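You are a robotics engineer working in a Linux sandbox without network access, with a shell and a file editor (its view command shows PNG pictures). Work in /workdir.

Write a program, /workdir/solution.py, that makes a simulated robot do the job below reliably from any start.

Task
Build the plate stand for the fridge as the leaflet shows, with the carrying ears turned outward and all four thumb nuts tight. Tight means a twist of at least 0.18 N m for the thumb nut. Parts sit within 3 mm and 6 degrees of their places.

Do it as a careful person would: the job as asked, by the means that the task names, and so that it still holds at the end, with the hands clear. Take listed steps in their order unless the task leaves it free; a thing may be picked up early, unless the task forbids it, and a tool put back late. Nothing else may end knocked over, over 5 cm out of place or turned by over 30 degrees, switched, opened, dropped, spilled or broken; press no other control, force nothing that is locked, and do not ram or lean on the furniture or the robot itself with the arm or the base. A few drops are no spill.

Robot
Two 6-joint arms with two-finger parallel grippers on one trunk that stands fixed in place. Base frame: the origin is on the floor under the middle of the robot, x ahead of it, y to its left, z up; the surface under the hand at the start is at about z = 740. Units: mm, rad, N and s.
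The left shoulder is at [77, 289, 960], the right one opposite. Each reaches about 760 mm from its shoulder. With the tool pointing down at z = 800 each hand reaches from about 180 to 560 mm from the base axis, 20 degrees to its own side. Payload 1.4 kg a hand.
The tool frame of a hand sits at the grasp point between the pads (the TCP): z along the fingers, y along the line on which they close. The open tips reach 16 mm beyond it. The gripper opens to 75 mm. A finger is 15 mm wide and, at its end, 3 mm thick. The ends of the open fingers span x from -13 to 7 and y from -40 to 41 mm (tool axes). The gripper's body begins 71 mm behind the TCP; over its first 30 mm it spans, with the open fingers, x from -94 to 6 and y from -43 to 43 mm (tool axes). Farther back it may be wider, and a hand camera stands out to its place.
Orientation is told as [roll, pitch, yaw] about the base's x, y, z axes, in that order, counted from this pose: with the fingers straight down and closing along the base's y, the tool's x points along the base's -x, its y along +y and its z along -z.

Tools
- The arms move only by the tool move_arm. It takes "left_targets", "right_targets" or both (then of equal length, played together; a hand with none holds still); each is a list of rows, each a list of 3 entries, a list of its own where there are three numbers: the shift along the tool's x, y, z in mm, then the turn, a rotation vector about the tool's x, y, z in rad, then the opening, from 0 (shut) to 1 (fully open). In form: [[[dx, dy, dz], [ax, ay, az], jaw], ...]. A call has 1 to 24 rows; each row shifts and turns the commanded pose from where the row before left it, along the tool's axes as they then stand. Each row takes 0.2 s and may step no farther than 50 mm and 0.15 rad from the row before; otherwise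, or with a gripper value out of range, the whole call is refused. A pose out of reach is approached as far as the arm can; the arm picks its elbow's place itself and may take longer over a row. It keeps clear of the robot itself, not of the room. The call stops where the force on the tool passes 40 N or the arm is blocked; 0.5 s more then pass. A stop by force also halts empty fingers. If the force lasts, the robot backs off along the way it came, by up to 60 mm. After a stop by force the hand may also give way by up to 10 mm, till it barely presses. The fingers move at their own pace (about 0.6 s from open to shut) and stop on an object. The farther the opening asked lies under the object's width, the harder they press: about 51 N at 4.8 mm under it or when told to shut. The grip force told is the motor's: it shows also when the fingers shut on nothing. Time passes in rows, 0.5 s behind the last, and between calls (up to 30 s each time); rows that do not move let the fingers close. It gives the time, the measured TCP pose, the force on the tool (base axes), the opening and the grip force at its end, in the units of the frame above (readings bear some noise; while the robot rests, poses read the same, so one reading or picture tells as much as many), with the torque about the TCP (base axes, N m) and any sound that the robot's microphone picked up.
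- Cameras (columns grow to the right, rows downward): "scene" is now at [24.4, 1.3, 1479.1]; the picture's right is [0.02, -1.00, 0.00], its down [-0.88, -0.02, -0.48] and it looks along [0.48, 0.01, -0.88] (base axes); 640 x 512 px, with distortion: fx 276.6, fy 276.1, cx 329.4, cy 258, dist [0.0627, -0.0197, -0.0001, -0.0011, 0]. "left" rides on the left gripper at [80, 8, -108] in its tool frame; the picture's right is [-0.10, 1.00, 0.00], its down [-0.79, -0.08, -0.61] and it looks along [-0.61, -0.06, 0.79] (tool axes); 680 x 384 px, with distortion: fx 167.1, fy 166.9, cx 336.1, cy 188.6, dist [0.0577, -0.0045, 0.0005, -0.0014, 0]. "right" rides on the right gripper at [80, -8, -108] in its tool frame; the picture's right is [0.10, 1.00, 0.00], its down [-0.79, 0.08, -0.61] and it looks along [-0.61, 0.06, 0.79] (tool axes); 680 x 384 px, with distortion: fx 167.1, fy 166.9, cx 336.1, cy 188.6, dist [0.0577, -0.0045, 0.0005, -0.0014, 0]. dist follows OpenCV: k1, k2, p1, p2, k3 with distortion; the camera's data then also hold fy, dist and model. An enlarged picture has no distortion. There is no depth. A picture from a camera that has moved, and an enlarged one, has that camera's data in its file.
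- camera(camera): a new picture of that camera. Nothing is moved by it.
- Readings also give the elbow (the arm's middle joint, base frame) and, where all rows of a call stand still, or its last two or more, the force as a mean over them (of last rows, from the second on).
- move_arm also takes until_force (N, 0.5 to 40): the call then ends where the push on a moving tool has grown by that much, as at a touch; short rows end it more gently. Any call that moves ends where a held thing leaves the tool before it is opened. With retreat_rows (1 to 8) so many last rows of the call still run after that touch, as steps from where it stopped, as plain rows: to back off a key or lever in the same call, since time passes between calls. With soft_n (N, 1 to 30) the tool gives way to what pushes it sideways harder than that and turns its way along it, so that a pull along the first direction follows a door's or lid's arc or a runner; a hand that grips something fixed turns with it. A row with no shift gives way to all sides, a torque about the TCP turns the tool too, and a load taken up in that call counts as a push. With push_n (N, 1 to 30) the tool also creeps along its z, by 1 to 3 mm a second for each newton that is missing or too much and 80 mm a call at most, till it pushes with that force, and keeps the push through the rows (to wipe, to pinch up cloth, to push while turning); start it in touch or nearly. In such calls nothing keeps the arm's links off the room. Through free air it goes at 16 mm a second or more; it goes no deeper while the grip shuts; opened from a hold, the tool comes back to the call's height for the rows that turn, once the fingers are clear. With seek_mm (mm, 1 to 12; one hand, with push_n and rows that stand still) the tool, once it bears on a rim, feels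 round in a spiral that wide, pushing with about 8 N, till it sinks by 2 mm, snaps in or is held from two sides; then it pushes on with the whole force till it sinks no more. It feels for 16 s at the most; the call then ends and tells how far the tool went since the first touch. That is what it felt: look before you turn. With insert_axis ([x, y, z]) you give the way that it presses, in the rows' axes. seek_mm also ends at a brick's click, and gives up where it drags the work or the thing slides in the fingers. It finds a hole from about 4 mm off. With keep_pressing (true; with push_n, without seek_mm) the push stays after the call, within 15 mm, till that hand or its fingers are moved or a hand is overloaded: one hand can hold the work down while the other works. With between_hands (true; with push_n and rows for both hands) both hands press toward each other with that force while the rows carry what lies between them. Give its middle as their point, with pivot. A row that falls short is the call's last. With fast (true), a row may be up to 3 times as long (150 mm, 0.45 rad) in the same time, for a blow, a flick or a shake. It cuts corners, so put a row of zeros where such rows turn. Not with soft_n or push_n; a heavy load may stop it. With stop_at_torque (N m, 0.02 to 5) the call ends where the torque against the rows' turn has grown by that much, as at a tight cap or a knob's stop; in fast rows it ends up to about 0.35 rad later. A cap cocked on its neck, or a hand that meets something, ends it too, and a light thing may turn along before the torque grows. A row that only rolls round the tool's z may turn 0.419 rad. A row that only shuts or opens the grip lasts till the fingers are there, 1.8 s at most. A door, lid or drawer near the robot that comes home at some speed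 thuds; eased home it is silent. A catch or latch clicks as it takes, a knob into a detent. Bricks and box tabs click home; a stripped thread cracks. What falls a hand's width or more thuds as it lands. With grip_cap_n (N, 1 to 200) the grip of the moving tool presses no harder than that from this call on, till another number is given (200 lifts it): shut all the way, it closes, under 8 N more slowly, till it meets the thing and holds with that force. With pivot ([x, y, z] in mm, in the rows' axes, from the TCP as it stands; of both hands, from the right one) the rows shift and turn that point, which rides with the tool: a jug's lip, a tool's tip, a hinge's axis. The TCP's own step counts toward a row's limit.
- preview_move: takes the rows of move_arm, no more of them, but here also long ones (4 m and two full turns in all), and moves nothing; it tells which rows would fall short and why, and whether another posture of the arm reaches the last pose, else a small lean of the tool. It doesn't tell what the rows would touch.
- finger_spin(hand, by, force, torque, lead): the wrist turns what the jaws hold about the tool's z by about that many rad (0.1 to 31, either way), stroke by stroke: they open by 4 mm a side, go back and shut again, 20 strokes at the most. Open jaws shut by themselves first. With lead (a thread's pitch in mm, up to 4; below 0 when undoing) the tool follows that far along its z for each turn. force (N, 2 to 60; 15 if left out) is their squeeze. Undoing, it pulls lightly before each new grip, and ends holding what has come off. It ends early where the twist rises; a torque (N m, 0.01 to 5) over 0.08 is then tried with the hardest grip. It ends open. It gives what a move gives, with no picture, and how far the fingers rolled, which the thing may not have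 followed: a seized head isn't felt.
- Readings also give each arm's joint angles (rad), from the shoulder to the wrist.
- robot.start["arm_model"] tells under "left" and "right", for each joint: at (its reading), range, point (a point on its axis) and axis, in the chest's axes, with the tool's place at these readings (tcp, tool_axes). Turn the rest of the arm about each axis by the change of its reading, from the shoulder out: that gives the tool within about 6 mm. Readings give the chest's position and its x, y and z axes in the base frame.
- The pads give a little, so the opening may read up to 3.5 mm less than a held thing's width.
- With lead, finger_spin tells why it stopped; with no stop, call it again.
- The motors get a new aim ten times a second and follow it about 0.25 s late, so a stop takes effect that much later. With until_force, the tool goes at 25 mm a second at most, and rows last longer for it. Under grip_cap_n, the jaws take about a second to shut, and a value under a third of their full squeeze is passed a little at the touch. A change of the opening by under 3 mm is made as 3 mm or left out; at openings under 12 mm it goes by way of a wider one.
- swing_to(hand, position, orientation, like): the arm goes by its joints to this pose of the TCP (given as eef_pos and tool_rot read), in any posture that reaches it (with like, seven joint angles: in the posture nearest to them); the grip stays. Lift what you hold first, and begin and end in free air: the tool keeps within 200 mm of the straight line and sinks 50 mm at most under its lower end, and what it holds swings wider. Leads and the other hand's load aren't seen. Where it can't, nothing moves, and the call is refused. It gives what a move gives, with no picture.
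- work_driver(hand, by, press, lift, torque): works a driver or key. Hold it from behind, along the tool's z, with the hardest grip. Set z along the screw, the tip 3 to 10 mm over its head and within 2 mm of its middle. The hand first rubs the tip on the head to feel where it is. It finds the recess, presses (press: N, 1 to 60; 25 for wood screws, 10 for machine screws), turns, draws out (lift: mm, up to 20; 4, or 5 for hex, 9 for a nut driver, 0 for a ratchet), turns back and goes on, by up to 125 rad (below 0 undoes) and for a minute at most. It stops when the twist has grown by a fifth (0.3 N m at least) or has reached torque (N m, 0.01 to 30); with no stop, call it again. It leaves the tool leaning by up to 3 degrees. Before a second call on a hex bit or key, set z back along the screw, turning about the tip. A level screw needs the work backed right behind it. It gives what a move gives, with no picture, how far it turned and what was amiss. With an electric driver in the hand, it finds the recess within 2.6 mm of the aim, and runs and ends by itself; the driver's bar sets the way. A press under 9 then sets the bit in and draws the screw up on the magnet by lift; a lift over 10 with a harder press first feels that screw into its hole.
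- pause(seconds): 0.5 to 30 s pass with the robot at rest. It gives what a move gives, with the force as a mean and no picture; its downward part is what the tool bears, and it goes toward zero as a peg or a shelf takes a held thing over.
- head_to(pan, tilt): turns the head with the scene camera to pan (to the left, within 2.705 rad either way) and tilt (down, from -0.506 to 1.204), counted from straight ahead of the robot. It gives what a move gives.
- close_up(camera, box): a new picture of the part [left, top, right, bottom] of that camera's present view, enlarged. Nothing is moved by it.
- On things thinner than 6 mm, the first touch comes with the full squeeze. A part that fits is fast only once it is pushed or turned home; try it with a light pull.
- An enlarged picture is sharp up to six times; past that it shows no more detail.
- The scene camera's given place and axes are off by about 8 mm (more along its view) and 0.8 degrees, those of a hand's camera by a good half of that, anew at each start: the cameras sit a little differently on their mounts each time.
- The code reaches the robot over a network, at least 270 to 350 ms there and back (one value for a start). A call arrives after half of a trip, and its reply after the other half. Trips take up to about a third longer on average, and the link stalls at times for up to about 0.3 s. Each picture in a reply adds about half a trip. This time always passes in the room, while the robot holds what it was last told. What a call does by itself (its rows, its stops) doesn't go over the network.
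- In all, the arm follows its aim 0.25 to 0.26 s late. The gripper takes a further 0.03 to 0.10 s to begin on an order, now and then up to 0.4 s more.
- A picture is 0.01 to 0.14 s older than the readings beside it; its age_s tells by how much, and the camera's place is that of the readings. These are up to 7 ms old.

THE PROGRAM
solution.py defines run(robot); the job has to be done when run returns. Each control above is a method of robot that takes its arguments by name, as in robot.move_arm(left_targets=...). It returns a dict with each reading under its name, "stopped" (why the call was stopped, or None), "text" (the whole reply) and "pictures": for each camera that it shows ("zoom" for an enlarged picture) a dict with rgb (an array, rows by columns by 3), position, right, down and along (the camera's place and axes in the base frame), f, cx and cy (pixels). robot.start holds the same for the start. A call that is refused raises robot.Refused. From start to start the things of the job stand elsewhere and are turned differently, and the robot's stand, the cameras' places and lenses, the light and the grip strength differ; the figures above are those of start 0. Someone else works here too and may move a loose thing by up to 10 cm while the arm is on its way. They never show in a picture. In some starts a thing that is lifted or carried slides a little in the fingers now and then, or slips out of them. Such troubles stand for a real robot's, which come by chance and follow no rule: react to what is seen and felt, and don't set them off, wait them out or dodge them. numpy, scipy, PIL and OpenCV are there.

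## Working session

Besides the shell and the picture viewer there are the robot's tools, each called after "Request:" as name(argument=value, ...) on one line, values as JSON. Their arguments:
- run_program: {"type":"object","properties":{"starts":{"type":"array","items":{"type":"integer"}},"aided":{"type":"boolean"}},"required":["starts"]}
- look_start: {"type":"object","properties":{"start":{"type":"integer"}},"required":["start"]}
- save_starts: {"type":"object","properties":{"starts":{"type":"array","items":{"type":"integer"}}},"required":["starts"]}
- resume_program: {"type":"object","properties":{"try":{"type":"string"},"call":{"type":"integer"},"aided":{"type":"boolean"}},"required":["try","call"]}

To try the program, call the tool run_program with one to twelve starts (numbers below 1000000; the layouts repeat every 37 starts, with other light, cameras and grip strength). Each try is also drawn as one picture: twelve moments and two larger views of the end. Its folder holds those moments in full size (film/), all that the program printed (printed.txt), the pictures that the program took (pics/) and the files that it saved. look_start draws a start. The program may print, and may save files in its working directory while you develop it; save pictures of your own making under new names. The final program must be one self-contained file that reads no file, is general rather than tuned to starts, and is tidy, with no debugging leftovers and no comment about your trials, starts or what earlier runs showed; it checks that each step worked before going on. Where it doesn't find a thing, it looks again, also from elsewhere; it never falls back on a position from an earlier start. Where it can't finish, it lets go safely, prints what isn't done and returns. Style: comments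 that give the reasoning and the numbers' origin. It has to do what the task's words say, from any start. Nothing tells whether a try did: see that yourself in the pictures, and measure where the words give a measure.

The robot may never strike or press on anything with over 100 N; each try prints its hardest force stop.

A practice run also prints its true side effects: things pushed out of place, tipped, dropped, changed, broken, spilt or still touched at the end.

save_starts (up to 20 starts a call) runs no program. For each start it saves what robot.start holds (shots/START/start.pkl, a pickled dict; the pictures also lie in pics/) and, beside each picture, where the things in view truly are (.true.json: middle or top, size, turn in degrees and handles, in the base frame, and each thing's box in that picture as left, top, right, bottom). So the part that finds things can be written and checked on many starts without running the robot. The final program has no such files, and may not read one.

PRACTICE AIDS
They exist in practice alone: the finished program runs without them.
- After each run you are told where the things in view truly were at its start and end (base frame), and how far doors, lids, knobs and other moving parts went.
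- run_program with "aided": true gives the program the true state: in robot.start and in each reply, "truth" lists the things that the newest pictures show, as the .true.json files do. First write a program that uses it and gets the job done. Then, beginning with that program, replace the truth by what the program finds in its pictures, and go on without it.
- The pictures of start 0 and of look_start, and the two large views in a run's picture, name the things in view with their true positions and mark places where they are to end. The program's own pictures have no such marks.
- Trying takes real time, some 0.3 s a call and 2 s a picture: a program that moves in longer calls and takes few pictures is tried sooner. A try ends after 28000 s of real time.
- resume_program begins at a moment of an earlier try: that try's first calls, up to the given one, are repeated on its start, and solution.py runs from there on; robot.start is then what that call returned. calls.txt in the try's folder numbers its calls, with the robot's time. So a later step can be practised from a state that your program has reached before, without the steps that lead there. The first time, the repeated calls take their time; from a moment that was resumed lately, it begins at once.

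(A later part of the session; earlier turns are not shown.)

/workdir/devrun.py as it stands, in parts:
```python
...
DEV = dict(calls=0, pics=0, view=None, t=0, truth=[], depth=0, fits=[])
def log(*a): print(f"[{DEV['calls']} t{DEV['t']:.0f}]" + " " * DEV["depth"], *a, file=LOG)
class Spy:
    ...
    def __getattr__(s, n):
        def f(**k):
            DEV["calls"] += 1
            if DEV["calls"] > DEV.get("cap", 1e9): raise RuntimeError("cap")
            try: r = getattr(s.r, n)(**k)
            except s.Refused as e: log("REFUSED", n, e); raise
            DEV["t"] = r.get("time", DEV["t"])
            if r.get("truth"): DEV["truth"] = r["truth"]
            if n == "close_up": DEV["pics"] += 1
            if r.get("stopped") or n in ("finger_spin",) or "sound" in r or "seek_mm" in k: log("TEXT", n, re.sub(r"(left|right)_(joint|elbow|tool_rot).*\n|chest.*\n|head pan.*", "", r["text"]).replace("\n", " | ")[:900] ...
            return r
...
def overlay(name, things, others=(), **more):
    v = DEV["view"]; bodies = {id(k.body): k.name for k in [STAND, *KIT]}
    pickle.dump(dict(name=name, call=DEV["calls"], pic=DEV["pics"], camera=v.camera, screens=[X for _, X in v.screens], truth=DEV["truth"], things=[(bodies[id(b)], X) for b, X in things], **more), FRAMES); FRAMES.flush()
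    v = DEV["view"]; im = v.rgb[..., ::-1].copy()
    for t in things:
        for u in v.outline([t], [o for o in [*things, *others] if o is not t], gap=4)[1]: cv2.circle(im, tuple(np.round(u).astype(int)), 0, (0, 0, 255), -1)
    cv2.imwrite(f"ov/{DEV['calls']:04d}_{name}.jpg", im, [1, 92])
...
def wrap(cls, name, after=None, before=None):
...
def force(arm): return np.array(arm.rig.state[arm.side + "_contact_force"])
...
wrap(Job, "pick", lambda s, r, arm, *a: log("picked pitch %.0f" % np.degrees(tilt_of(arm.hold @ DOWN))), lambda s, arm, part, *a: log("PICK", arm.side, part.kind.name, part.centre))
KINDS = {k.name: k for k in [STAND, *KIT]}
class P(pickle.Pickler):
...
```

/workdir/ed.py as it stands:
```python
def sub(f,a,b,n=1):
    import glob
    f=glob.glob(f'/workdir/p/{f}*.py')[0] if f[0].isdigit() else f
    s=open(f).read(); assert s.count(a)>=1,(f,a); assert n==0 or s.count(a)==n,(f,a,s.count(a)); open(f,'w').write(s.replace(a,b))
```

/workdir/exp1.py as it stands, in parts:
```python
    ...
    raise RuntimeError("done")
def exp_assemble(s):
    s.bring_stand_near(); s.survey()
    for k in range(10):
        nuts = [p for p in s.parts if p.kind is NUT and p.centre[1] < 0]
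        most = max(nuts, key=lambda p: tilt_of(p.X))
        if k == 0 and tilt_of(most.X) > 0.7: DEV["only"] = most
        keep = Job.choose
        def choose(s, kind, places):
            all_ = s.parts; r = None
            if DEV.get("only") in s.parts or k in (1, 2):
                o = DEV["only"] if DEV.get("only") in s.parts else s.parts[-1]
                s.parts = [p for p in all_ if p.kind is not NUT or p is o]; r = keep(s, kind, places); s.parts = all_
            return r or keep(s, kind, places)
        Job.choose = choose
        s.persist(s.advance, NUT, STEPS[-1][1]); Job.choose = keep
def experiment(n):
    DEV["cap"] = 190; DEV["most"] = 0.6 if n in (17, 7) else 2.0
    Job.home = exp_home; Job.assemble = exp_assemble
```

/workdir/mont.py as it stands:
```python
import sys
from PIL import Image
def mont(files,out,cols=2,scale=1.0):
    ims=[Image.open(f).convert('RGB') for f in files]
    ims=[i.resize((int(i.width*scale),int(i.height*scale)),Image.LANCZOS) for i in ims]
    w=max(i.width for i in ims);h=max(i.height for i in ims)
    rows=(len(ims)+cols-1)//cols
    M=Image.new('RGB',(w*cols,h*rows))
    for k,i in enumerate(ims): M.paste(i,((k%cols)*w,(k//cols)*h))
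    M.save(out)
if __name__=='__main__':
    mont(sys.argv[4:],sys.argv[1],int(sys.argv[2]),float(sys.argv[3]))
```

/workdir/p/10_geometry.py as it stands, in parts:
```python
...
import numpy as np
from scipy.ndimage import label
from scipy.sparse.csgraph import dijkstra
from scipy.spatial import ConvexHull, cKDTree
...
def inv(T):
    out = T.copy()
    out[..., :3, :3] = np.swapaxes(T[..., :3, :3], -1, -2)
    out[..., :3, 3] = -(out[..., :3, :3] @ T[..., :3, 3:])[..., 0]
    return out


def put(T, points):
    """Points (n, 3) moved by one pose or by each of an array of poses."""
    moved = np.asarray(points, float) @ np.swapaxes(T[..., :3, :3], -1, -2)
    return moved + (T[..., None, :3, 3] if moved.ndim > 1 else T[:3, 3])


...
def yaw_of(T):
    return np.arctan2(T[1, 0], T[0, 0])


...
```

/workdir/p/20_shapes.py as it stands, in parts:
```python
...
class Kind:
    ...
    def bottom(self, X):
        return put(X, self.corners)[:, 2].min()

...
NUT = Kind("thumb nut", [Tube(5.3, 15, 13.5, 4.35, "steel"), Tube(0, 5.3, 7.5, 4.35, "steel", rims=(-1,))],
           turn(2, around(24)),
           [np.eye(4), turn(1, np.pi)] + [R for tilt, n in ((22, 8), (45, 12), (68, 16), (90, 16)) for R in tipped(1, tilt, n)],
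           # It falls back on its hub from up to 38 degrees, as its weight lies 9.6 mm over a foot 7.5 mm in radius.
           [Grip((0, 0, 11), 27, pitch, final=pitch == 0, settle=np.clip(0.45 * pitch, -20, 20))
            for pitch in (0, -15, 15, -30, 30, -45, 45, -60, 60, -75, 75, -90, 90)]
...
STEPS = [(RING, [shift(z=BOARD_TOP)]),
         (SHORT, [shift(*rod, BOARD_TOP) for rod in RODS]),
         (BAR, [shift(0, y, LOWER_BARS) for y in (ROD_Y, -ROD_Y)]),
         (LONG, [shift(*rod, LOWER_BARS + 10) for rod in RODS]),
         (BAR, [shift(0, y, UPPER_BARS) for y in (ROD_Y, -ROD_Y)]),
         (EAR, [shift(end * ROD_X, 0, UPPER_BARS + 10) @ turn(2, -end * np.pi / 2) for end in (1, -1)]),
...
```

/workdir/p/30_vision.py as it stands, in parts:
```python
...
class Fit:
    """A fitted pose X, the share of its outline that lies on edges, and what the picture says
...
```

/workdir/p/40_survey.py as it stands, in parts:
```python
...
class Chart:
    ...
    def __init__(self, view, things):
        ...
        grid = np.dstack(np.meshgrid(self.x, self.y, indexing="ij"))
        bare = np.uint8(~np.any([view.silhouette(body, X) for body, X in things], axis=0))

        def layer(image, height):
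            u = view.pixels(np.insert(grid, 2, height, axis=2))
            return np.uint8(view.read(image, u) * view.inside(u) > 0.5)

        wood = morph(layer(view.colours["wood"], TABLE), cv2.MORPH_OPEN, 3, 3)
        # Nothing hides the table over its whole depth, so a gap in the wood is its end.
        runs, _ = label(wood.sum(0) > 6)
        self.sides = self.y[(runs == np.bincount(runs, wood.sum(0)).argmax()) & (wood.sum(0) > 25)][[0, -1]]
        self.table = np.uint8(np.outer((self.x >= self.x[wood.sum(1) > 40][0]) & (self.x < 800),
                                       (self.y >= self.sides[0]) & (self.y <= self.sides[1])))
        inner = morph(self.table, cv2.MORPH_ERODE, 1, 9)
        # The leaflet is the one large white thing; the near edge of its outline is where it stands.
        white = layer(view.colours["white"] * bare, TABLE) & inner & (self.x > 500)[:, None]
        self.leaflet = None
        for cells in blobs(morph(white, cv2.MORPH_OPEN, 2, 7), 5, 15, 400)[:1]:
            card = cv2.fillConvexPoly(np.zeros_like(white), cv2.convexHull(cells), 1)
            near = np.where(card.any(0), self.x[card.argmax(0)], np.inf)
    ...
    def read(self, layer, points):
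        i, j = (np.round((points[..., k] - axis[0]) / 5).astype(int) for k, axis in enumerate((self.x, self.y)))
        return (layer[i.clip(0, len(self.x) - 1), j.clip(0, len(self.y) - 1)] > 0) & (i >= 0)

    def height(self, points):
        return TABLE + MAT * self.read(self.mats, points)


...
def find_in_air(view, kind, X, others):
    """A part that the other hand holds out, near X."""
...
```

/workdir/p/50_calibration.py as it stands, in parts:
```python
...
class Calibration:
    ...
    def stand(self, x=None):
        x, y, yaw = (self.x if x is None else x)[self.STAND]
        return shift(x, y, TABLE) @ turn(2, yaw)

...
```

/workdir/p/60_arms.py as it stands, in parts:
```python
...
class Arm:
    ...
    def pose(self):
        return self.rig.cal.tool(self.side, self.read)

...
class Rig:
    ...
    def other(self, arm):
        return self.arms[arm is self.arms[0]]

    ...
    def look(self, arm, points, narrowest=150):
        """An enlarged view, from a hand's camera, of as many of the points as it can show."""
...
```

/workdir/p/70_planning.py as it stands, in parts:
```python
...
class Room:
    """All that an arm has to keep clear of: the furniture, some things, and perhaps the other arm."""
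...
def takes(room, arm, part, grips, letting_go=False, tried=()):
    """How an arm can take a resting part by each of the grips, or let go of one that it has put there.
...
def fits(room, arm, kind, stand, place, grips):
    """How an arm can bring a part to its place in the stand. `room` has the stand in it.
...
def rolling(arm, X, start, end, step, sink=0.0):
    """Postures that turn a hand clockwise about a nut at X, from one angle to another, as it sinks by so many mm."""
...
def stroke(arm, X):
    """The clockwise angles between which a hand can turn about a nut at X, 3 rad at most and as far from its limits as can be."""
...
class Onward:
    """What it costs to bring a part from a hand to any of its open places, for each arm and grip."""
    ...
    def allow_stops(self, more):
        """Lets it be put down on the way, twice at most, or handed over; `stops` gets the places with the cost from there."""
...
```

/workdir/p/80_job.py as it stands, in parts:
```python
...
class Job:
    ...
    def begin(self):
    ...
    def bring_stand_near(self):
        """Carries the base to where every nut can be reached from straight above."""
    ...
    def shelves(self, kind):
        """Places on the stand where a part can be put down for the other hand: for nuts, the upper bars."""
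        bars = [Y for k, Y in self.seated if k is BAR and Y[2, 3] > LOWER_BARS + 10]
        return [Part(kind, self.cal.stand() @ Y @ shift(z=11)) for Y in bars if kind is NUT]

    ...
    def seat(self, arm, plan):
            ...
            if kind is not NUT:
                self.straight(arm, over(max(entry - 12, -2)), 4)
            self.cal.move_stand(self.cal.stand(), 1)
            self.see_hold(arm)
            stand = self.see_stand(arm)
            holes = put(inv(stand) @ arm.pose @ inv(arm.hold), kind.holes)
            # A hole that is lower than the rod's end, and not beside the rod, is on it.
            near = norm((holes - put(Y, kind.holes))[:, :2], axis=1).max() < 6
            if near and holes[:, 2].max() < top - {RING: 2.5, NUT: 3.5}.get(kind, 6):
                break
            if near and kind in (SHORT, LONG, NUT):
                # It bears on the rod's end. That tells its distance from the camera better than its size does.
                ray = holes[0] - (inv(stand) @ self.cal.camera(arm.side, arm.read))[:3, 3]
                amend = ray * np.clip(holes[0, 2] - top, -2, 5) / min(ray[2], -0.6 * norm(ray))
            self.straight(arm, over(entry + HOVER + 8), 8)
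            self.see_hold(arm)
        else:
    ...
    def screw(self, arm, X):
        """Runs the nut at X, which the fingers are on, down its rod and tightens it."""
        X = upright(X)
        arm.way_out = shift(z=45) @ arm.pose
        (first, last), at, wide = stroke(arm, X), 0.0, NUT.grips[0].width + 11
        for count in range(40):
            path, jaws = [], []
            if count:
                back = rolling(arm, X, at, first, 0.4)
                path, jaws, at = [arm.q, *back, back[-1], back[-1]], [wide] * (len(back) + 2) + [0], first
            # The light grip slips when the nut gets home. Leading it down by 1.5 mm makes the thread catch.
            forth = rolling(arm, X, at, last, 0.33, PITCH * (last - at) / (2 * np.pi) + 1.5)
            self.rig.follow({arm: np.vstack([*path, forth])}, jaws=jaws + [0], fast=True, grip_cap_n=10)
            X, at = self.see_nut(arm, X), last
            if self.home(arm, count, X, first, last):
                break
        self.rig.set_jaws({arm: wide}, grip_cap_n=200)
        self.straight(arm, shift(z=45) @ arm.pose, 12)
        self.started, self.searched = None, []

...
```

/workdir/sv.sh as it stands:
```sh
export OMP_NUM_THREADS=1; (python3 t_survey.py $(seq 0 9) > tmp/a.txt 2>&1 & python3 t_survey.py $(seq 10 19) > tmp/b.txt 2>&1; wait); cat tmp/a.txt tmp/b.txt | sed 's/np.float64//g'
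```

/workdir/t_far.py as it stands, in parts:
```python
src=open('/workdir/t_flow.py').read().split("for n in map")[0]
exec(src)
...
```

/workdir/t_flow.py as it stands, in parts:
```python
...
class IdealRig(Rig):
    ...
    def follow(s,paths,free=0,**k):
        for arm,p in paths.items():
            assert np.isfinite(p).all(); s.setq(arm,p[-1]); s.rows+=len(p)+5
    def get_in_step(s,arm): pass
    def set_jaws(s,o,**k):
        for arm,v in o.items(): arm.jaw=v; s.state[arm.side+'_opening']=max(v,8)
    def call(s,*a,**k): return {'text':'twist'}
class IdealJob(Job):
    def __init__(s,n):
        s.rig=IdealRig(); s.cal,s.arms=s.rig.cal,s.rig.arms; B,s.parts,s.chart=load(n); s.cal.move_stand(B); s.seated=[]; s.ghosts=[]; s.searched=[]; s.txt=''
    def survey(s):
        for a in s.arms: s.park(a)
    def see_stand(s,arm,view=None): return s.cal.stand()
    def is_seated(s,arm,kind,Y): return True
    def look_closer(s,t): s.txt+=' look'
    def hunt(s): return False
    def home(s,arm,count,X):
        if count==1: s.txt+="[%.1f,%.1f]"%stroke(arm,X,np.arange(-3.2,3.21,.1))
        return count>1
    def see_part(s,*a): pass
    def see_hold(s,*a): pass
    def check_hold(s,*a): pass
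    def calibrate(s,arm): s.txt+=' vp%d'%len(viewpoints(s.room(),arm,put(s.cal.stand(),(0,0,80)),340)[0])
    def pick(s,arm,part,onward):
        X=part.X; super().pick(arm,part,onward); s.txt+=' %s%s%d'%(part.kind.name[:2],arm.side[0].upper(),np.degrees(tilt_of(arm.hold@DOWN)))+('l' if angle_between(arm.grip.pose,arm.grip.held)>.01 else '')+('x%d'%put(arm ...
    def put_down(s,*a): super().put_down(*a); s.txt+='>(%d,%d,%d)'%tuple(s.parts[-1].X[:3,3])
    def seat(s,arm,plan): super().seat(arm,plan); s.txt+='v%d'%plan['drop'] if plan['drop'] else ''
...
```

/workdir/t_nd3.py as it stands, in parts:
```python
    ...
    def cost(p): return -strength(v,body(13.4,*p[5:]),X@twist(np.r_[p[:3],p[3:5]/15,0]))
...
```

```bash
cd /workdir && cat > e1.py <<'EOF'
exec(open('ed.py').read())
sub('80', "back = rolling(arm, X, at, first, 0.4)", "back = rolling(arm, X, at, first, 0.42)")
sub('80', "if near and holes[:, 2].max() < top -", "if near and holes[:, 2].max() - amend[2] < top -")
EOF
python3 e1.py
python3 - <<'EOF'
s=open('/workdir/exp1.py').read()
new='''def exp_state(arm, X): return "tq %.2f" % arm.torque, "F", force(arm), "lag6 %.3f" % (arm.aim - arm.read)[5], "yaw %.3f" % yaw_of(inv(X) @ arm.pose @ inv(NUT.grips[0].held)), "grip", arm.rig.state[arm.side + "_gripper_force"], arm.opening
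def exp_home(s, arm, count, X, first, last):
    h = put(inv(s.cal.stand()), X[:3, 3])
    log("TEXT STROKE", count, "nut", h, "%.1f %.1f" % (first, last), *exp_state(arm, X))
    DEV["n"] = DEV.get("n", 0) + 1 if h[2] < 179.5 else 0
    if DEV["n"] < 4 and count < 20: return False
    s.see_stand(arm)
    a = (first + last) / 2 - 0.6
    s.rig.set_jaws({arm: 38}); s.rig.follow({arm: rolling(arm, X, last, a - 0.3, 0.14)}); s.rig.follow({arm: rolling(arm, X, a - 0.3, a, 0.04)})
    log("TEXT FREE", *exp_state(arm, X))
    s.rig.set_jaws({arm: 0}, grip_cap_n=200)
    log("TEXT SHUT", *exp_state(arm, X))
    if DEV["mode"]:
        for tq in (0.15, 0.25, 0.25):
            try: s.rig.follow({arm: rolling(arm, X, a, a + 0.5, 0.025)}, stop_at_torque=tq)
            except Trouble as e: pass
            log("TEXT STOPAT", tq, *exp_state(arm, X))
            s.see_stand(arm)
            a = -yaw_of(inv(X) @ arm.pose @ inv(NUT.grips[0].held))
    for k in range(16):
        s.rig.follow({arm: rolling(arm, X, a, a + 0.04, 0.02)}); a += 0.04
        log("TEXT TIGHT", k, "a %.2f" % a, *exp_state(arm, X))
        if k % 4 == 3: s.see_stand(arm)
        if abs(arm.torque) > DEV["most"]: break
    s.see_stand(arm)
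    raise RuntimeError("done")
'''
s=new+s[s.index('def exp_assemble'):]
s=s[:s.index('def experiment')]+'''def experiment(n):
    DEV["cap"] = 190; DEV["most"] = 0.7 if n in (17, 7) else 2.0; DEV["mode"] = n in (17, 3)
    Job.home = exp_home; Job.assemble = exp_assemble
'''
open('/workdir/exp1.py','w').write(s)
d=open('/workdir/devrun.py').read()
d=d.replace('''            if r.get("truth"): DEV["truth"] = r["truth"]
''','''            if r.get("truth"): DEV["truth"] = r["truth"]
            DEV["text"] = r.get("text", "")
''')
d=d.replace('''KINDS = {k.name''','''wrap(Arm, "has_strayed", lambda s, r: r and log("TEXT STRAYED", s.side, (s.aim - s.read - s.sag) * 1000, s.read, re.sub(r"(left|right)_(joint|elbow|tool_rot|wrist|opening|gripper).*\\n|chest.*\\n|head pan.*", "", DEV["text"]).replace("\\n", " | ")[:500]))
def a_nut(s, r, arm, X): log("nut", "%.2f" % max(DEV["fits"])); overlay("nut", [(NUT.body, r)])
wrap(Job, "see_nut", a_nut)
KINDS = {k.name''')
open('/workdir/devrun.py','w').write(d)
t=open('/workdir/t_flow.py').read()
t=t.replace('''    def home(s,arm,count,X):
        if count==1: s.txt+="[%.1f,%.1f]"%stroke(arm,X,np.arange(-3.2,3.21,.1))
        return count>1
''','''    def home(s,arm,count,X,first,last):
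        if count==1: s.txt+="[%.1f,%.1f]"%(first,last)
        return count>1
    def see_nut(s,arm,X): return X
    def hand_over(s,*a): s.txt+=' HO'; super().hand_over(*a); arm=s.rig.other(a[0]); s.txt+='(%d,%d,%d)'%tuple(arm.pose[:3,3])
''').replace("s.ghosts=[];","s.ghosts=[]; s.started=None;").replace("def see_stand(s,arm,view=None)","def see_stand(s,arm,view=None,also=())")
t=t.replace("    def get_in_step(s,arm): pass\n","    def get_in_step(s,arm): pass\n    def look(s,*a): pass\n")
t=t.replace("class IdealJob","def find_in_air(view,kind,X,others):\n    f=Fit(X); f.good=1; return f\nclass IdealJob")
open('/workdir/t_flow.py','w').write(t)
EOF
time sh sv.sh | cut -c1-220
```

```text
0 stand 0.84 t 2.5 3.6 [-630.  565.] [ 660. -275.  660.  165.]
1 stand 0.81 t 2.0 3.7 [-680.  515.] [ 710. -240.  710.  200.]
      bar  | 0.98 T0 2,-1,0 | 0.97 T0 2,0,-0 | 0.97 T0 2,-1,-0 | 0.89 T1 8,1,-7
      ear  | 0.82 T8 -0,1,4 | 0.72 T0 4,2,-2
      thumb  | 0.83 T82 @451,-498 | 0.81 T4 @334,-284 | 0.78 T1 @410,-306 | 0.66 T1 @445,-407
2 stand 0.89 t 2.0 5.9 [-480.  720.] [645. -90. 645. 350.]
      bar  | 0.95 T0 -3,-1,0 | 0.92 T0 -3,-0,-0 | 0.90 T1 -3,0,-0 | 0.81 T0 1,5,-7
      ear  | 0.78 T6 -4,-4,4 | 0.63 T0 -3,-3,5
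   !! short  | 0.67 T0 3,1,-0 | 0.67 T0 2,2,-0 | 0.62 T1 -5,1,8
      long   | 0.61 T0 3,0,-0 | 0.56 T0 4,0,-0 | 0.56 T0 4,-0,-0 | 0.55 T0 3,0,-0
3 stand 0.87 t 2.1 4.2 [-630.  565.] [ 674. -275.  647.  165.]
      bar  | 0.97 T0 2,1,-0 | 0.95 T1 2,1,-0 | 0.88 T2 11,4,-14 | 0.79 T0 2,-2,0
      ear  | 0.70 T5 1,1,0 | 0.69 T4 2,3,1
      long   | 0.74 T0 -1,-2,-0 | 0.72 T0 -1,-2,-0 | 0.68 T0 -1,-2,-0 | 0.68 T0 -2,-2,-0
      thumb  | 0.83 T1 @401,-270 | 0.76 T5 @319,-257 | 0.73 T9 @507,-451 | 0.72 T1 @452,-445
4 stand 0.83 t 1.9 5.7 [-680.  520.] [ 647. -320.  672.  120.]
      ear  | 0.73 T1 -0,-0,-2 | 0.71 T1 -1,1,-2
   !! short  | 0.82 T0 2,-1,-0 | 0.77 T0 1,0,-0 | 0.59 T1 -5,3,8
      long   | 0.63 T0 3,-2,-0 | 0.61 T0 2,-1,-0 | 0.59 T0 3,-1,-0 | 0.59 T0 2,-1,-0
      thumb  | 0.88 T4 @259,-268 | 0.70 T48 @396,-249 | 0.65 T175 @416,-412 | 0.54 T18 @341,-254
5 stand 0.85 t 1.4 3.5 [-630.  570.] [ 564. -260.  644.  185.]
      bar  | 0.95 T1 -1,0,-0 | 0.94 T1 -1,0,-0 | 0.93 T1 -1,0,-0 | 0.67 T0 -1,1,-1
      short  | 0.83 T0 2,-0,-0 | 0.74 T0 1,-1,0 | 0.69 T0 1,0,-0 | 0.67 T0 3,-0,-0
      long   | 0.65 T0 2,-1,-0 | 0.65 T0 2,-2,-0 | 0.64 T0 2,-1,-0 | 0.58 T0 2,-1,-0
6 stand 0.89 t 1.9 4.3 [-480.  715.] [684.  -5. 624. 445.]
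      ear  | 0.78 T167 1,-1,-6 | 0.77 T1 3,4,-3
      short  | 0.78 T0 0,-0,-0 | 0.76 T0 -1,-1,-0 | 0.76 T0 -0,-1,-0 | 0.70 T4 -3,0,0
      long   | 0.78 T0 -0,-1,-0 | 0.74 T0 -0,-1,-0 | 0.74 T0 -0,-1,-0 | 0.71 T0 -0,-1,-0
7 stand 0.90 t 2.3 8.2 [-680.  515.] [ 724. -360.  686.   75.]
      ring  | 0.55 T2 -1,-2,2
      bar  | 0.96 T0 1,0,-0 | 0.95 T0 1,0,-0 | 0.95 T1 1,-0,-0 | 0.82 T0 6,1,-7
      ear  | 0.69 T0 3,2,-3 | 0.68 T1 2,1,-2
      short  | 0.83 T0 -1,-2,-0 | 0.81 T0 -0,-1,-0 | 0.75 T3 -2,-1,0 | 0.70 T0 -1,-2,-0
      long   | 0.68 T0 -1,-3,-0 | 0.68 T0 0,-2,-0 | 0.61 T0 -0,-2,-0 | 0.55 T0 -0,-2,-0
      thumb  | 0.84 T50 @276,-288 | 0.80 T33 @341,-391 | 0.79 T46 @277,-381 | 0.62 T32 @413,-317
8 stand 0.90 t 9.5 9.0 [-530.  665.] [ 689. -165.  631.  280.]
      bar  | 0.98 T0 2,-0,-0 | 0.98 T0 3,-0,-0 | 0.97 T0 2,-1,-0 | 0.86 T0 7,2,-7
      ear  | 0.73 T9 0,-0,2 | 0.69 T0 4,3,-3
      short  | 0.78 T0 -2,-2,-0 | 0.77 T0 -2,-2,-0 | 0.74 T0 -0,-1,-0 | 0.57 T1 -6,0,8
      long   | 0.79 T0 -2,-2,-0 | 0.78 T0 -1,-2,-0 | 0.73 T0 -1,-2,-0 | 0.68 T0 -1,-2,-0
9 stand 0.87 t 5.4 6.4 [-630.  565.] [ 594. -225.  624.  215.]
      bar  | 0.97 T0 1,0,-0 | 0.97 T0 1,0,-0 | 0.97 T0 1,0,-0 | 0.89 T1 5,3,-8
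      ear  | 0.85 T0 1,2,-3 | 0.55 T8 0,1,4
      short  | 0.80 T0 -0,-0,-0 | 0.80 T0 0,-1,-0 | 0.79 T0 -0,-0,-0 | 0.71 T0 1,-1,-0
      long   | 0.77 T0 0,-1,-0 | 0.75 T0 0,-1,-0 | 0.72 T0 1,-1,-0 | 0.65 T0 1,-1,-0
10 stand 0.81 t 2.7 3.7 [-630.  565.] [ 673. -220.  614.  220.]
      bar  | 0.98 T0 -1,0,-0 | 0.98 T0 -1,1,-0 | 0.97 T0 -1,-0,-0 | 0.68 T3 -6,-2,7
      thumb  | 0.90 T54 @228,-251 | 0.75 T3 @407,-236 | 0.71 T33 @463,-311 | 0.68 T6 @344,-278
11 stand 0.86 t 1.8 4.5 [-480.  715.] [582. -25. 603. 415.]
      bar  | 0.98 T0 -0,-0,-0 | 0.98 T0 -1,-1,0 | 0.98 T0 -1,-1,-0 | 0.90 T0 4,3,-7
      ear  | 0.81 T0 0,1,-3 | 0.70 T0 -0,1,-2
      short  | 0.99 T88 -4,-0,9 | 0.81 T0 0,-1,-0 | 0.78 T0 0,-1,-0 | 0.78 T0 1,-0,-0
      long   | 0.73 T0 0,-1,-0 | 0.73 T0 1,-1,-0 | 0.71 T0 0,-1,-0 | 0.67 T0 0,-1,-0
      thumb  | 0.80 T57 @379,-231 | 0.78 T9 @268,-300 | 0.78 T55 @386,-165 | 0.67 T39 @327,-312
12 stand 0.92 t 1.6 3.6 [-530.  665.] [ 667. -125.  653.  315.]
      ear  | 0.79 T0 -2,0,-2 | 0.60 T6 -1,-2,0
      long   | 0.60 T0 3,-0,-0 | 0.60 T0 2,-0,-0 | 0.56 T0 2,0,-0 | 0.56 T0 3,-0,-0
13 stand 0.83 t 2.0 6.8 [-530.  665.] [ 705. -145.  705.  295.]
      short  | 0.81 T0 -2,-2,-0 | 0.78 T1 -7,-1,8 | 0.72 T0 -2,-2,-0 | 0.62 T0 -7,-2,8
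      long   | 0.67 T0 -2,-3,-0 | 0.64 T0 -1,-2,-0 | 0.64 T0 -1,-2,-0 | 0.61 T0 -1,-2,-0
      thumb  | 0.91 T3 @391,-121 | 0.75 T31 @457,-157 | 0.64 T3 @447,-208 | 0.64 T27 @520,-178
14 stand 0.79 t 1.6 4.5 [-630.  565.] [ 611. -230.  593.  210.]
      bar  | 0.95 T1 1,-0,-0 | 0.94 T1 2,-0,-0 | 0.94 T1 2,1,-0 | 0.80 T1 5,1,-6
      ear  | 0.67 T7 1,1,-2 | 0.60 T7 -1,0,5
      short  | 0.84 T0 -1,-1,-0 | 0.79 T0 -1,-2,-0 | 0.71 T0 -1,-2,-0 | 0.70 T89 -5,1,9
      long   | 0.66 T0 -0,-2,-0 | 0.62 T0 0,-2,-0 | 0.62 T0 0,-1,-0 | 0.57 T0 -1,-2,-0
      thumb  | 0.66 T38 @235,-461 | 0.60 T90 @333,-463 | 0.58 T21 @210,-255 | 0.51 T24 @426,-447
15 stand 0.82 t 2.0 5.8 [-525.  665.] [ 603. -135.  612.  310.]
      bar  | 0.98 T0 -1,0,-0 | 0.98 T0 -1,1,-0 | 0.97 T0 -1,0,-0 | 0.78 T3 2,3,-5
      ear  | 0.89 T1 2,4,-7 | 0.73 T0 1,3,-3
      short  | 0.81 T0 1,1,-0 | 0.76 T0 1,1,0 | 0.72 T0 2,0,-0 | 0.71 T0 2,0,-0
      long   | 0.66 T0 2,-1,-0 | 0.64 T0 2,-0,-0 | 0.61 T0 2,0,-0 | 0.59 T0 2,0,-0
      thumb  | 0.73 T1 0,0,1 | 0.70 T27 @367,-261 | 0.66 T8 @303,-143 | 0.62 T73 @386,257
16 stand 0.72 t 1.3 4.3 [-180.  620.] [ 601. -160.  587.  195.]
   !! ring 
      bar  | 0.97 T0 -0,2,1 | 0.97 T0 -1,1,0 | 0.96 T0 -1,1,1 | 0.63 T3 1,1,-1
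   !! short  | 0.80 T0 0,0,-0
   !! long  
   !! thumb  | 0.86 T4 @262,-172
17 stand 0.85 t 1.6 6.0 [-530.  665.] [ 623. -190.  631.  250.]
      bar  | 0.97 T0 -1,0,-0 | 0.97 T0 -2,-0,-0 | 0.95 T0 -2,0,-0 | 0.80 T0 3,5,-8
      ear  | 0.73 T1 -1,1,-3 | 0.68 T6 -0,1,-1
   !! short  | 0.80 T1 1,1,0 | 0.77 T0 2,-0,0 | 0.66 T0 2,-0,0
   !! long   | 0.65 T0 2,-0,-0 | 0.62 T0 3,-0,-0 | 0.60 T0 2,0,-0
      thumb  | 0.83 T5 @306,-140 | 0.82 T6 @433,-317 | 0.73 T2 @456,-149 | 0.68 T63 @342,-346
18 stand 0.87 t 11.2 14.7 [-530.  665.] [ 621. -185.  596.  255.]
      bar  | 0.98 T0 1,-0,-0 | 0.98 T0 0,-0,-0 | 0.98 T0 1,-0,-0 | 0.89 T1 5,3,-9
      ear  | 0.85 T0 1,2,-4 | 0.66 T0 2,2,-2
   !! short  | 0.74 T0 -1,-0,0 | 0.61 T0 -1,-1,-0 | 0.58 T0 -1,-1,-0
      long   | 0.72 T0 -1,-1,-0 | 0.70 T0 -1,-2,-0 | 0.67 T0 -1,-1,-0 | 0.65 T0 -1,-1,-0
      thumb  | 0.90 T37 @403,-352 | 0.87 T2 @280,-128 | 0.77 T53 @608,-65 | 0.61 T3 @368,-199
19 stand 0.85 t 2.2 5.8 [-65. 720.] [558. -45. 575. 290.]
   !! ring 
      bar  | 0.97 T1 -2,-0,0 | 0.93 T1 -2,-0,0 | 0.89 T0 -4,-4,1 | 0.85 T0 -3,1,0
   !! short  | 0.73 T0 1,1,0
   !! long  
   !! thumb 
real	1m29.705s
user	2m13.389s
sys	0m38.913s
```

```bash
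cd /workdir && cat t_survey.py data.py; ls tmp | head -50
```

```text
exec(open('/workdir/dev.py').read())
NAMES={'plate ring':RING,'plate bar':BAR,'carrying ear':EAR,'short sleeve':SHORT,'long sleeve':LONG,'thumb nut':NUT}
out={}
for s in map(int,sys.argv[1:]):
    t0=time.time(); P=mosaic(tiles(s)); white=table_colour(P['rgb']); tr=truth(s)
    v=View(P,frame_of(P),white); f=find_stand(v,[])
    t=[t for t in tr if t['name']=='plate stand base'][0]; B=shift(*t['centre'][:2],TABLE)@turn(2,np.radians(t['yaw']))
    if angle_between(B,f.X)>1.5: B=B@turn(2,np.pi)
    C=B@inv(f.X); v=View(P,C@frame_of(P),white,[([PLATE],np.eye(4))]); t1=time.time()
    chart=Chart(v,[(STAND.body,B)]); parts=search(v,chart,B,[(STAND.body,B)],KIT)
    chart=Chart(v,[(STAND.body,B)]+[p.thing for p in parts]); cv2.imwrite(f'tmp/ch{s}.png',np.uint8(np.dstack([chart.table*90,chart.mats*120,chart.clutter*255]))[::-1,::-1])
    print(s,'stand %.2f'%f.good,'t %.1f %.1f'%(t1-t0,time.time()-t1),chart.sides,None if chart.leaflet is None else chart.leaflet.round().ravel())
    for n,k in NAMES.items():
        mine=[p for p in parts if p.kind is k]; T=[t for t in tr if t['name']==n]; txt=''; bad=len(mine)!=KIT[k]
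        for p in mine:
            d=[p.centre-t['centre'] for t in T]; d=min(d,key=norm) if d else np.ones(3)*99
            txt+=' | %.2f T%d '%(p.good,np.degrees(tilt_of(p.X)))+('%.0f,%.0f,%.0f'%tuple(d) if norm(d)<25 else '@%.0f,%.0f'%tuple(p.centre[:2]))
            bad|=p.good<SURE or 6<norm(d)<25
        if bad: print('  ','!!' if len(mine)!=KIT[k] else '  ',k.name[:5],txt)
    cv2.imwrite(f'tmp/sv{s}.png',draw(v,[(STAND.body,B)]+[p.thing for p in parts],col=(0,0,255)))
    pickle.dump((B,[(p.kind.name,p.X,p.good) for p in parts],chart.__dict__),open(f'tmp/sv{s}.pkl','wb'))
import json,glob,pickle,numpy as np
from PIL import Image
def loadpic(f):
    j={k:(np.array(v) if isinstance(v,list) else v) for k,v in json.load(open(f[:-4]+'.json')).items()}; j['rgb']=np.array(Image.open(f).convert('RGB')); return j
def tiles(s): return [loadpic(f) for f in sorted(glob.glob(f'/workdir/runs/00{4 if s<10 else 8}_start{s}/pics/*zoom.png'))]
def truth(s):
    seen=[]
    T=[t for c in ['scene','left','right'] for t in json.load(open(f'/workdir/shots/{s}/pics/000_{c}.true.json'))['things']]
    if s>=10: T+=pickle.load(open(f'/workdir/runs/008_start{s}/log.pkl','rb'))['truth']
    for t in T:
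        if not any(u['name']==t['name'] and np.linalg.norm(np.array(u['centre'])-t['centre'])<5 for u in seen): seen.append(t)
    return seen
a.pkl
a.png
a.txt
b.pkl
b.png
b.txt
c.png
cal.pkl
cam0.pkl
cam1.pkl
cam10.pkl
cam11.pkl
cam12.pkl
cam13.pkl
cam14.pkl
cam15.pkl
cam16.pkl
cam17.pkl
cam18.pkl
cam19.pkl
cam2.pkl
cam3.pkl
cam4.pkl
cam5.pkl
cam6.pkl
cam7.pkl
cam8.pkl
cam9.pkl
ch0.png
ch1.png
ch10.png
ch11.png
ch12.png
ch13.png
ch14.png
ch15.png
ch16.png
ch17.png
ch18.png
ch19.png
ch2.png
ch3.png
ch4.png
ch5.png
ch6.png
ch7.png
ch8.png
ch9.png
f1.txt
f2.txt
```

```bash
cd /workdir && python3 mont.py tmp/m.jpg 1 0.62 tmp/sv16.png tmp/sv19.png tmp/sv4.png
```

```text
(no output)
```

View /workdir/tmp/m.jpg

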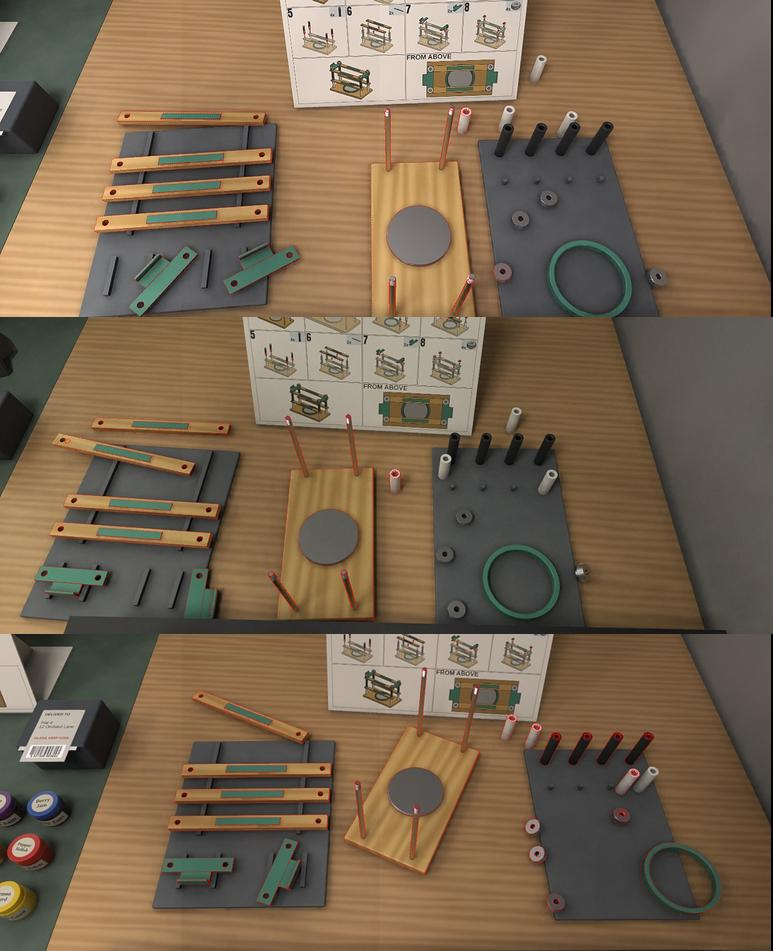

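```bash
cd /workdir && cat > e1.py <<'EOF'
exec(open('ed.py').read())
sub('40', '''        # Nothing hides the table over its whole depth, so a gap in the wood is its end.
        runs, _ = label(wood.sum(0) > 6)
        self.sides = self.y[(runs == np.bincount(runs, wood.sum(0)).argmax()) & (wood.sum(0) > 25)][[0, -1]]
''', '''        # The table is 1.2 m wide; what else is orange stands beside it.
        deep = wood.sum(0) > 25
        middle = self.y[np.convolve(deep, np.ones(240), "same").argmax()]
        self.sides = self.y[deep & (abs(self.y - middle) < 630)][[0, -1]]
''')
sub('10', "from scipy.ndimage import label\n", "")
EOF
python3 e1.py; grep -n "label(" p/*.py; time sh sv.sh | grep -E "stand|!!" | cut -c1-220
```

```text
0 stand 0.84 t 16.7 10.0 [-630.  565.] [ 660. -275.  660.  165.]
1 stand 0.81 t 6.2 10.7 [-680.  515.] [ 710. -240.  710.  200.]
2 stand 0.89 t 4.9 8.4 [-480.  720.] [645. -90. 645. 350.]
   !! short  | 0.67 T0 3,1,-0 | 0.67 T0 2,2,-0 | 0.62 T1 -5,1,8
3 stand 0.87 t 1.8 6.1 [-630.  565.] [ 674. -275.  647.  165.]
4 stand 0.83 t 2.8 8.5 [-680.  520.] [ 647. -320.  672.  120.]
   !! short  | 0.82 T0 2,-1,-0 | 0.77 T0 1,0,-0 | 0.59 T1 -5,3,8
5 stand 0.85 t 3.1 6.1 [-630.  570.] [ 564. -260.  644.  185.]
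6 stand 0.89 t 2.9 6.4 [-480.  715.] [684.  -5. 624. 445.]
7 stand 0.90 t 2.2 10.6 [-680.  515.] [ 724. -360.  686.   75.]
8 stand 0.90 t 2.6 5.4 [-530.  665.] [ 689. -165.  631.  280.]
9 stand 0.87 t 3.4 6.4 [-630.  565.] [ 594. -225.  624.  215.]
10 stand 0.81 t 16.4 11.0 [-630.  565.] [ 673. -220.  614.  220.]
11 stand 0.86 t 5.8 11.9 [-480.  715.] [582. -25. 603. 415.]
12 stand 0.92 t 3.4 6.0 [-530.  665.] [ 667. -125.  653.  315.]
13 stand 0.83 t 3.4 8.8 [-530.  665.] [ 705. -145.  705.  295.]
14 stand 0.79 t 2.0 7.1 [-630.  565.] [ 611. -230.  593.  210.]
15 stand 0.82 t 3.1 8.6 [-525.  665.] [ 603. -135.  612.  310.]
16 stand 0.72 t 1.7 6.9 [-580.  620.] [ 606. -245.  586.  195.]
17 stand 0.85 t 3.0 9.9 [-530.  665.] [ 623. -190.  631.  250.]
   !! short  | 0.80 T1 1,1,0 | 0.77 T0 2,-0,0 | 0.66 T0 2,-0,0
   !! long   | 0.65 T0 2,-0,-0 | 0.62 T0 3,-0,-0 | 0.60 T0 2,0,-0
18 stand 0.87 t 2.2 11.8 [-530.  665.] [ 621. -185.  596.  255.]
   !! short  | 0.74 T0 -1,-0,0 | 0.61 T0 -1,-1,-0 | 0.58 T0 -1,-1,-0
19 stand 0.85 t 2.0 5.9 [-480.  720.] [ 557. -150.  573.  290.]
real	2m13.660s
user	3m0.223s
sys	1m14.439s
```

```bash
cd /workdir && export OMP_NUM_THREADS=1; (timeout 560 python3 t_flow.py 12 7 > tmp/f1.txt 2>&1 & timeout 560 python3 t_flow.py 14 11 > tmp/f2.txt 2>&1; wait); cat tmp/f1.txt tmp/f2.txt | cut -c1-900
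```

```text
12 t103 rows4124  vp43 vp37 eaL0>(480,180,740) riR0 shR25v12 shR25v12 shL59 shR60 baL0x0 baL11x20 loR14 loR15 loR28 loR40 baL11x0 baL180lx-65 HO(426,-80,1089) eaL0 eaL27 thR0[0.0,3.0] thR0[-0.1,2.9] thR14>(480,0,740) thL0[-0.8,2.2] thR45>(480,0,740) thL0[-1.3,1.7]
7 t134 rows3778  vp30 vp39 riR0 shR25v12 shR25v12 shR40v48 look loR27>(500,0,740) shR50v36 baL25x55 baL41x0>(520,-120,740) baR11x-20 loL27 loR14 loR28 loR25 baL25x0 baL25lx0 eaL14 eaL28>(520,0,740) eaR28 thR0[-1.8,1.2] thR0[0.0,3.0] thR45>(400,-300,748) thR0[0.0,3.0] look !!no thumb nut can be found and taken [(([ 276., -288.,  752.]), 50)]
14 t121 rows4102  vp39 vp44 riR0 shR24v12 shR24v12 shR59 shR59v12 baL11x20 baL24x54 loR14 loR14 loR25 loR27 baL11x0 baL25x0 eaL19>(380,240,748) eaL0 eaL20>(480,0,740) eaR14 thR0[-2.0,1.0] thR29>(480,0,740) thL0[-0.9,2.1] thR29>(480,-180,740) thR0[-2.2,0.8] thR45>(460,60,740) thL0[-0.1,2.9]
11 t115 rows3933  vp38 vp36 riR14 shR25v12 shR25v12 shR60v12 shR75v48 baL0x0 baL0x0 loR14 loR14 loR39 loL27 baL0x0 baL11x0 eaL14 eaL0>(500,200,740) eaL0 thR0[0.0,3.0] thL14>(480,200,740) thL0[-1.2,1.8] thL14>(480,200,740) thL0[-1.6,1.4] thR0[0.0,3.0]
```

```bash
cd /workdir && export OMP_NUM_THREADS=1; cat > t_n7.py <<'EOF'
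exec(open('/workdir/t_flow.py').read().split("for n in map")[0])
n=int(sys.argv[1]); j=IdealJob(n); j.begin(); print(j.cal.stand()[:2,3], np.degrees(yaw_of(j.cal.stand())))
for p in j.parts:
    if p.kind is NUT:
        room=Room(j.chart,[])
        print(p.centre, p.X[:3,2], 'bottom',NUT.bottom(p.X), 'floor', j.chart.height(p.centre))
        for arm in j.arms: print(arm.side, takes(room,arm,p,NUT.grips).cost)
        on=Onward(room,j.arms,NUT,j.cal.stand(),STEPS[-1][1]); on.allow_stops([])
for arm in j.arms: print(on.cost[arm])
EOF
python3 t_n7.py 7; python3 -c "
import cv2; im=cv2.imread('tmp/sv7.png'); cv2.imwrite('tmp/m.jpg', cv2.resize(im[150:,700:],None,fx=1.6,fy=1.6))"
```

```text
[490. -63.] 167.0
[ 276.4  -288.42  751.67] [-0.77 -0.07  0.64] bottom 739.8923943738122 floor 740.0
left [ inf  inf  inf  inf  inf  inf  inf 3.86 4.17  inf 5.69  inf 7.2   inf  inf  inf  inf  inf  inf  inf]
right [ inf  inf  inf  inf  inf  inf  inf 1.78  inf 2.78  inf  inf  inf  inf  inf  inf  inf  inf  inf  inf]
[ 340.58 -391.03  758.32] [-0.36  0.41  0.84] bottom 747.947313543437 floor 748.0
left [inf inf inf inf inf inf inf inf inf inf inf inf inf inf inf inf inf inf inf inf]
right [0.   0.11 0.12 0.44 1.24 1.   4.13 1.78 7.11  inf  inf  inf  inf  inf  inf  inf  inf  inf  inf  inf]
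[ 276.73 -380.53  751.18] [-0.73  0.02  0.69] bottom 739.8701865681259 floor 740.0
left [inf inf inf inf inf inf inf inf inf inf inf inf inf inf inf inf inf inf inf inf]
right [ inf  inf  inf  inf  inf 1.    inf 1.78  inf 2.78  inf  inf  inf  inf  inf  inf  inf  inf  inf  inf]
[ 413.   -317.11  758.23] [-0.45  0.29  0.84] bottom 747.9058393749722 floor 748.0
left [ inf  inf  inf  inf 4.58  inf  inf  inf  inf  inf  inf  inf  inf  inf  inf  inf  inf  inf  inf  inf]
right [0.   0.11 0.11 0.44 1.31 1.   4.05 2.23  inf  inf  inf  inf  inf  inf  inf  inf  inf  inf  inf  inf]
[3.48 3.48 3.48 3.48 3.48 3.48 3.48 6.54 3.48 9.48 9.48 9.48 9.48 9.48 9.48 9.48 9.48 9.48 9.48 9.48]
[ 0.48  3.48  3.48  3.48  3.48  3.48  3.48  3.54  3.48 12.48 12.48 12.48 12.48 12.48 12.48 12.48 12.48 12.48 12.48 12.48]
```

View /workdir/tmp/m.jpg

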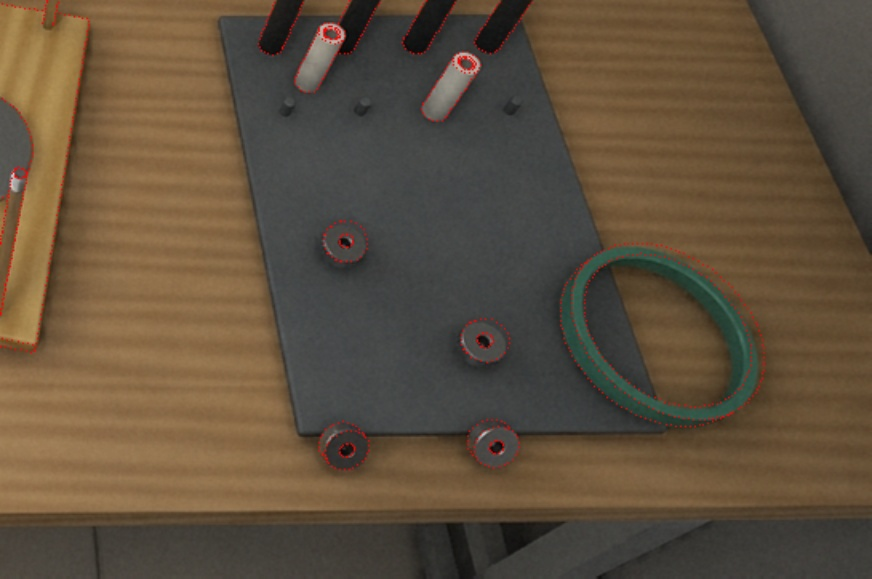

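```bash
cd /workdir && export OMP_NUM_THREADS=1; cat > t_n7.py <<'EOF'
exec(open('/workdir/t_flow.py').read().split("for n in map")[0])
n=int(sys.argv[1]); j=IdealJob(n); j.begin(); j.bring_stand_near(); print(j.txt,j.cal.stand()[:2,3], np.degrees(yaw_of(j.cal.stand())))
j.parts=[p for p in j.parts if p.kind is NUT]; j.seated=[(k,Y) for k,P in STEPS[:-1] for Y in P]
for p in j.parts:
        room=j.room(without=p)
        print(p.centre, p.X[:3,2], 'bottom',NUT.bottom(p.X), 'floor', j.chart.height(p.centre))
        on=Onward(room,j.arms,NUT,j.cal.stand(),STEPS[-1][1][:1]); on.allow_stops(j.shelves(NUT))
        for arm in j.arms: print(arm.side, takes(room,arm,p,NUT.grips).cost,'\n   on',on.cost[arm])
EOF
python3 t_n7.py 7
```

```text
 [360. -80.] 107.0
[ 276.4  -288.42  751.67] [-0.77 -0.07  0.64] bottom 739.8923943738122 floor 740.0
left [inf inf inf inf inf inf inf inf inf inf inf inf inf inf inf inf inf inf inf inf] 
   on [ 0.77  3.77  3.77  3.77  3.77  3.77  3.77  7.6   3.77  7.19  5.32 10.14  6.33 10.14 10.14 10.14 10.14 10.14 10.14 10.14]
right [ inf  inf  inf  inf  inf  inf  inf 1.78  inf 2.78  inf  inf  inf  inf  inf  inf  inf  inf  inf  inf] 
   on [1.14 4.14 3.77 4.14 4.07 4.14 4.14 4.49 3.88 6.57 5.32 9.77 6.03 9.77 9.77 9.77 9.77 9.77 9.77 9.77]
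[ 340.58 -391.03  758.32] [-0.36  0.41  0.84] bottom 747.947313543437 floor 748.0
left [inf inf inf inf inf inf inf inf inf inf inf inf inf inf inf inf inf inf inf inf] 
   on [ 0.77  3.77  3.77  3.77  3.77  3.77  3.77  7.6   3.77  7.19  5.32 10.14  6.33 10.14 10.14 10.14 10.14 10.14 10.14 10.14]
right [0.   0.11 0.12 0.44 1.24 1.   4.13 1.78 7.11  inf  inf  inf  inf  inf  inf  inf  inf  inf  inf  inf] 
   on [1.14 4.14 3.77 4.14 4.07 4.14 4.14 4.19 3.88 6.57 5.32 9.77 6.03 9.77 9.77 9.77 9.77 9.77 9.77 9.77]
[ 276.73 -380.53  751.18] [-0.73  0.02  0.69] bottom 739.8701865681259 floor 740.0
left [inf inf inf inf inf inf inf inf inf inf inf inf inf inf inf inf inf inf inf inf] 
   on [ 0.77  3.77  3.77  3.77  3.77  3.77  3.77  7.6   3.77  7.19  5.32 10.14  6.33 10.14 10.14 10.14 10.14 10.14 10.14 10.14]
right [ inf  inf  inf  inf  inf 1.    inf 1.78  inf 5.72  inf  inf  inf  inf  inf  inf  inf  inf  inf  inf] 
   on [1.14 4.14 3.77 4.14 4.07 4.14 4.14 4.49 3.88 6.57 5.32 9.77 6.03 9.77 9.77 9.77 9.77 9.77 9.77 9.77]
[ 413.   -317.11  758.23] [-0.45  0.29  0.84] bottom 747.9058393749722 floor 748.0
left [inf inf inf inf inf inf inf inf inf inf inf inf inf inf inf inf inf inf inf inf] 
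   on [ 0.77  3.77  3.77  3.77  3.77  3.77  3.77  7.6   3.77  7.19  5.32 10.14  6.33 10.14 10.14 10.14 10.14 10.14 10.14 10.14]
right [1.3  0.11  inf 0.44 2.13 1.   4.05 2.23  inf  inf  inf  inf  inf  inf  inf  inf  inf  inf  inf  inf] 
   on [1.14 4.14 3.77 4.14 4.07 4.14 4.14 6.47 3.88 6.57 5.32 9.77 6.03 9.77 9.77 9.77 9.77 9.77 9.77 9.77]
```

```bash
cd /workdir && export OMP_NUM_THREADS=1; cat > t_n7.py <<'EOF'
exec(open('/workdir/t_flow.py').read().split("for n in map")[0])
for n in map(int,sys.argv[1:]):
    j=IdealJob(n); j.begin(); j.bring_stand_near(); print(n,j.txt,j.cal.stand()[:2,3], np.degrees(yaw_of(j.cal.stand())))
    j.parts=[p for p in j.parts if p.kind is NUT]
    for Y in STEPS[-1][1]:
        j.seated=[(k,Z) for k,P in STEPS for Z in P if Z is not Y]
        print('   ',(j.cal.stand()@Y)[:2,3],[fits(j.room(),arm,NUT,j.cal.stand(),Y,NUT.grips[:1]).cost for arm in j.arms])
EOF
python3 t_n7.py 7
```

```text
7  [360. -80.] 107.0
    [281.88  21.6 ] [array([0.77]), array([1.14])]
    [367.95  47.91] [array([inf]), array([inf])]
    [ 352.05 -207.91] [array([inf]), array([0.51])]
    [ 438.12 -181.6 ] [array([inf]), array([1.86])]
```

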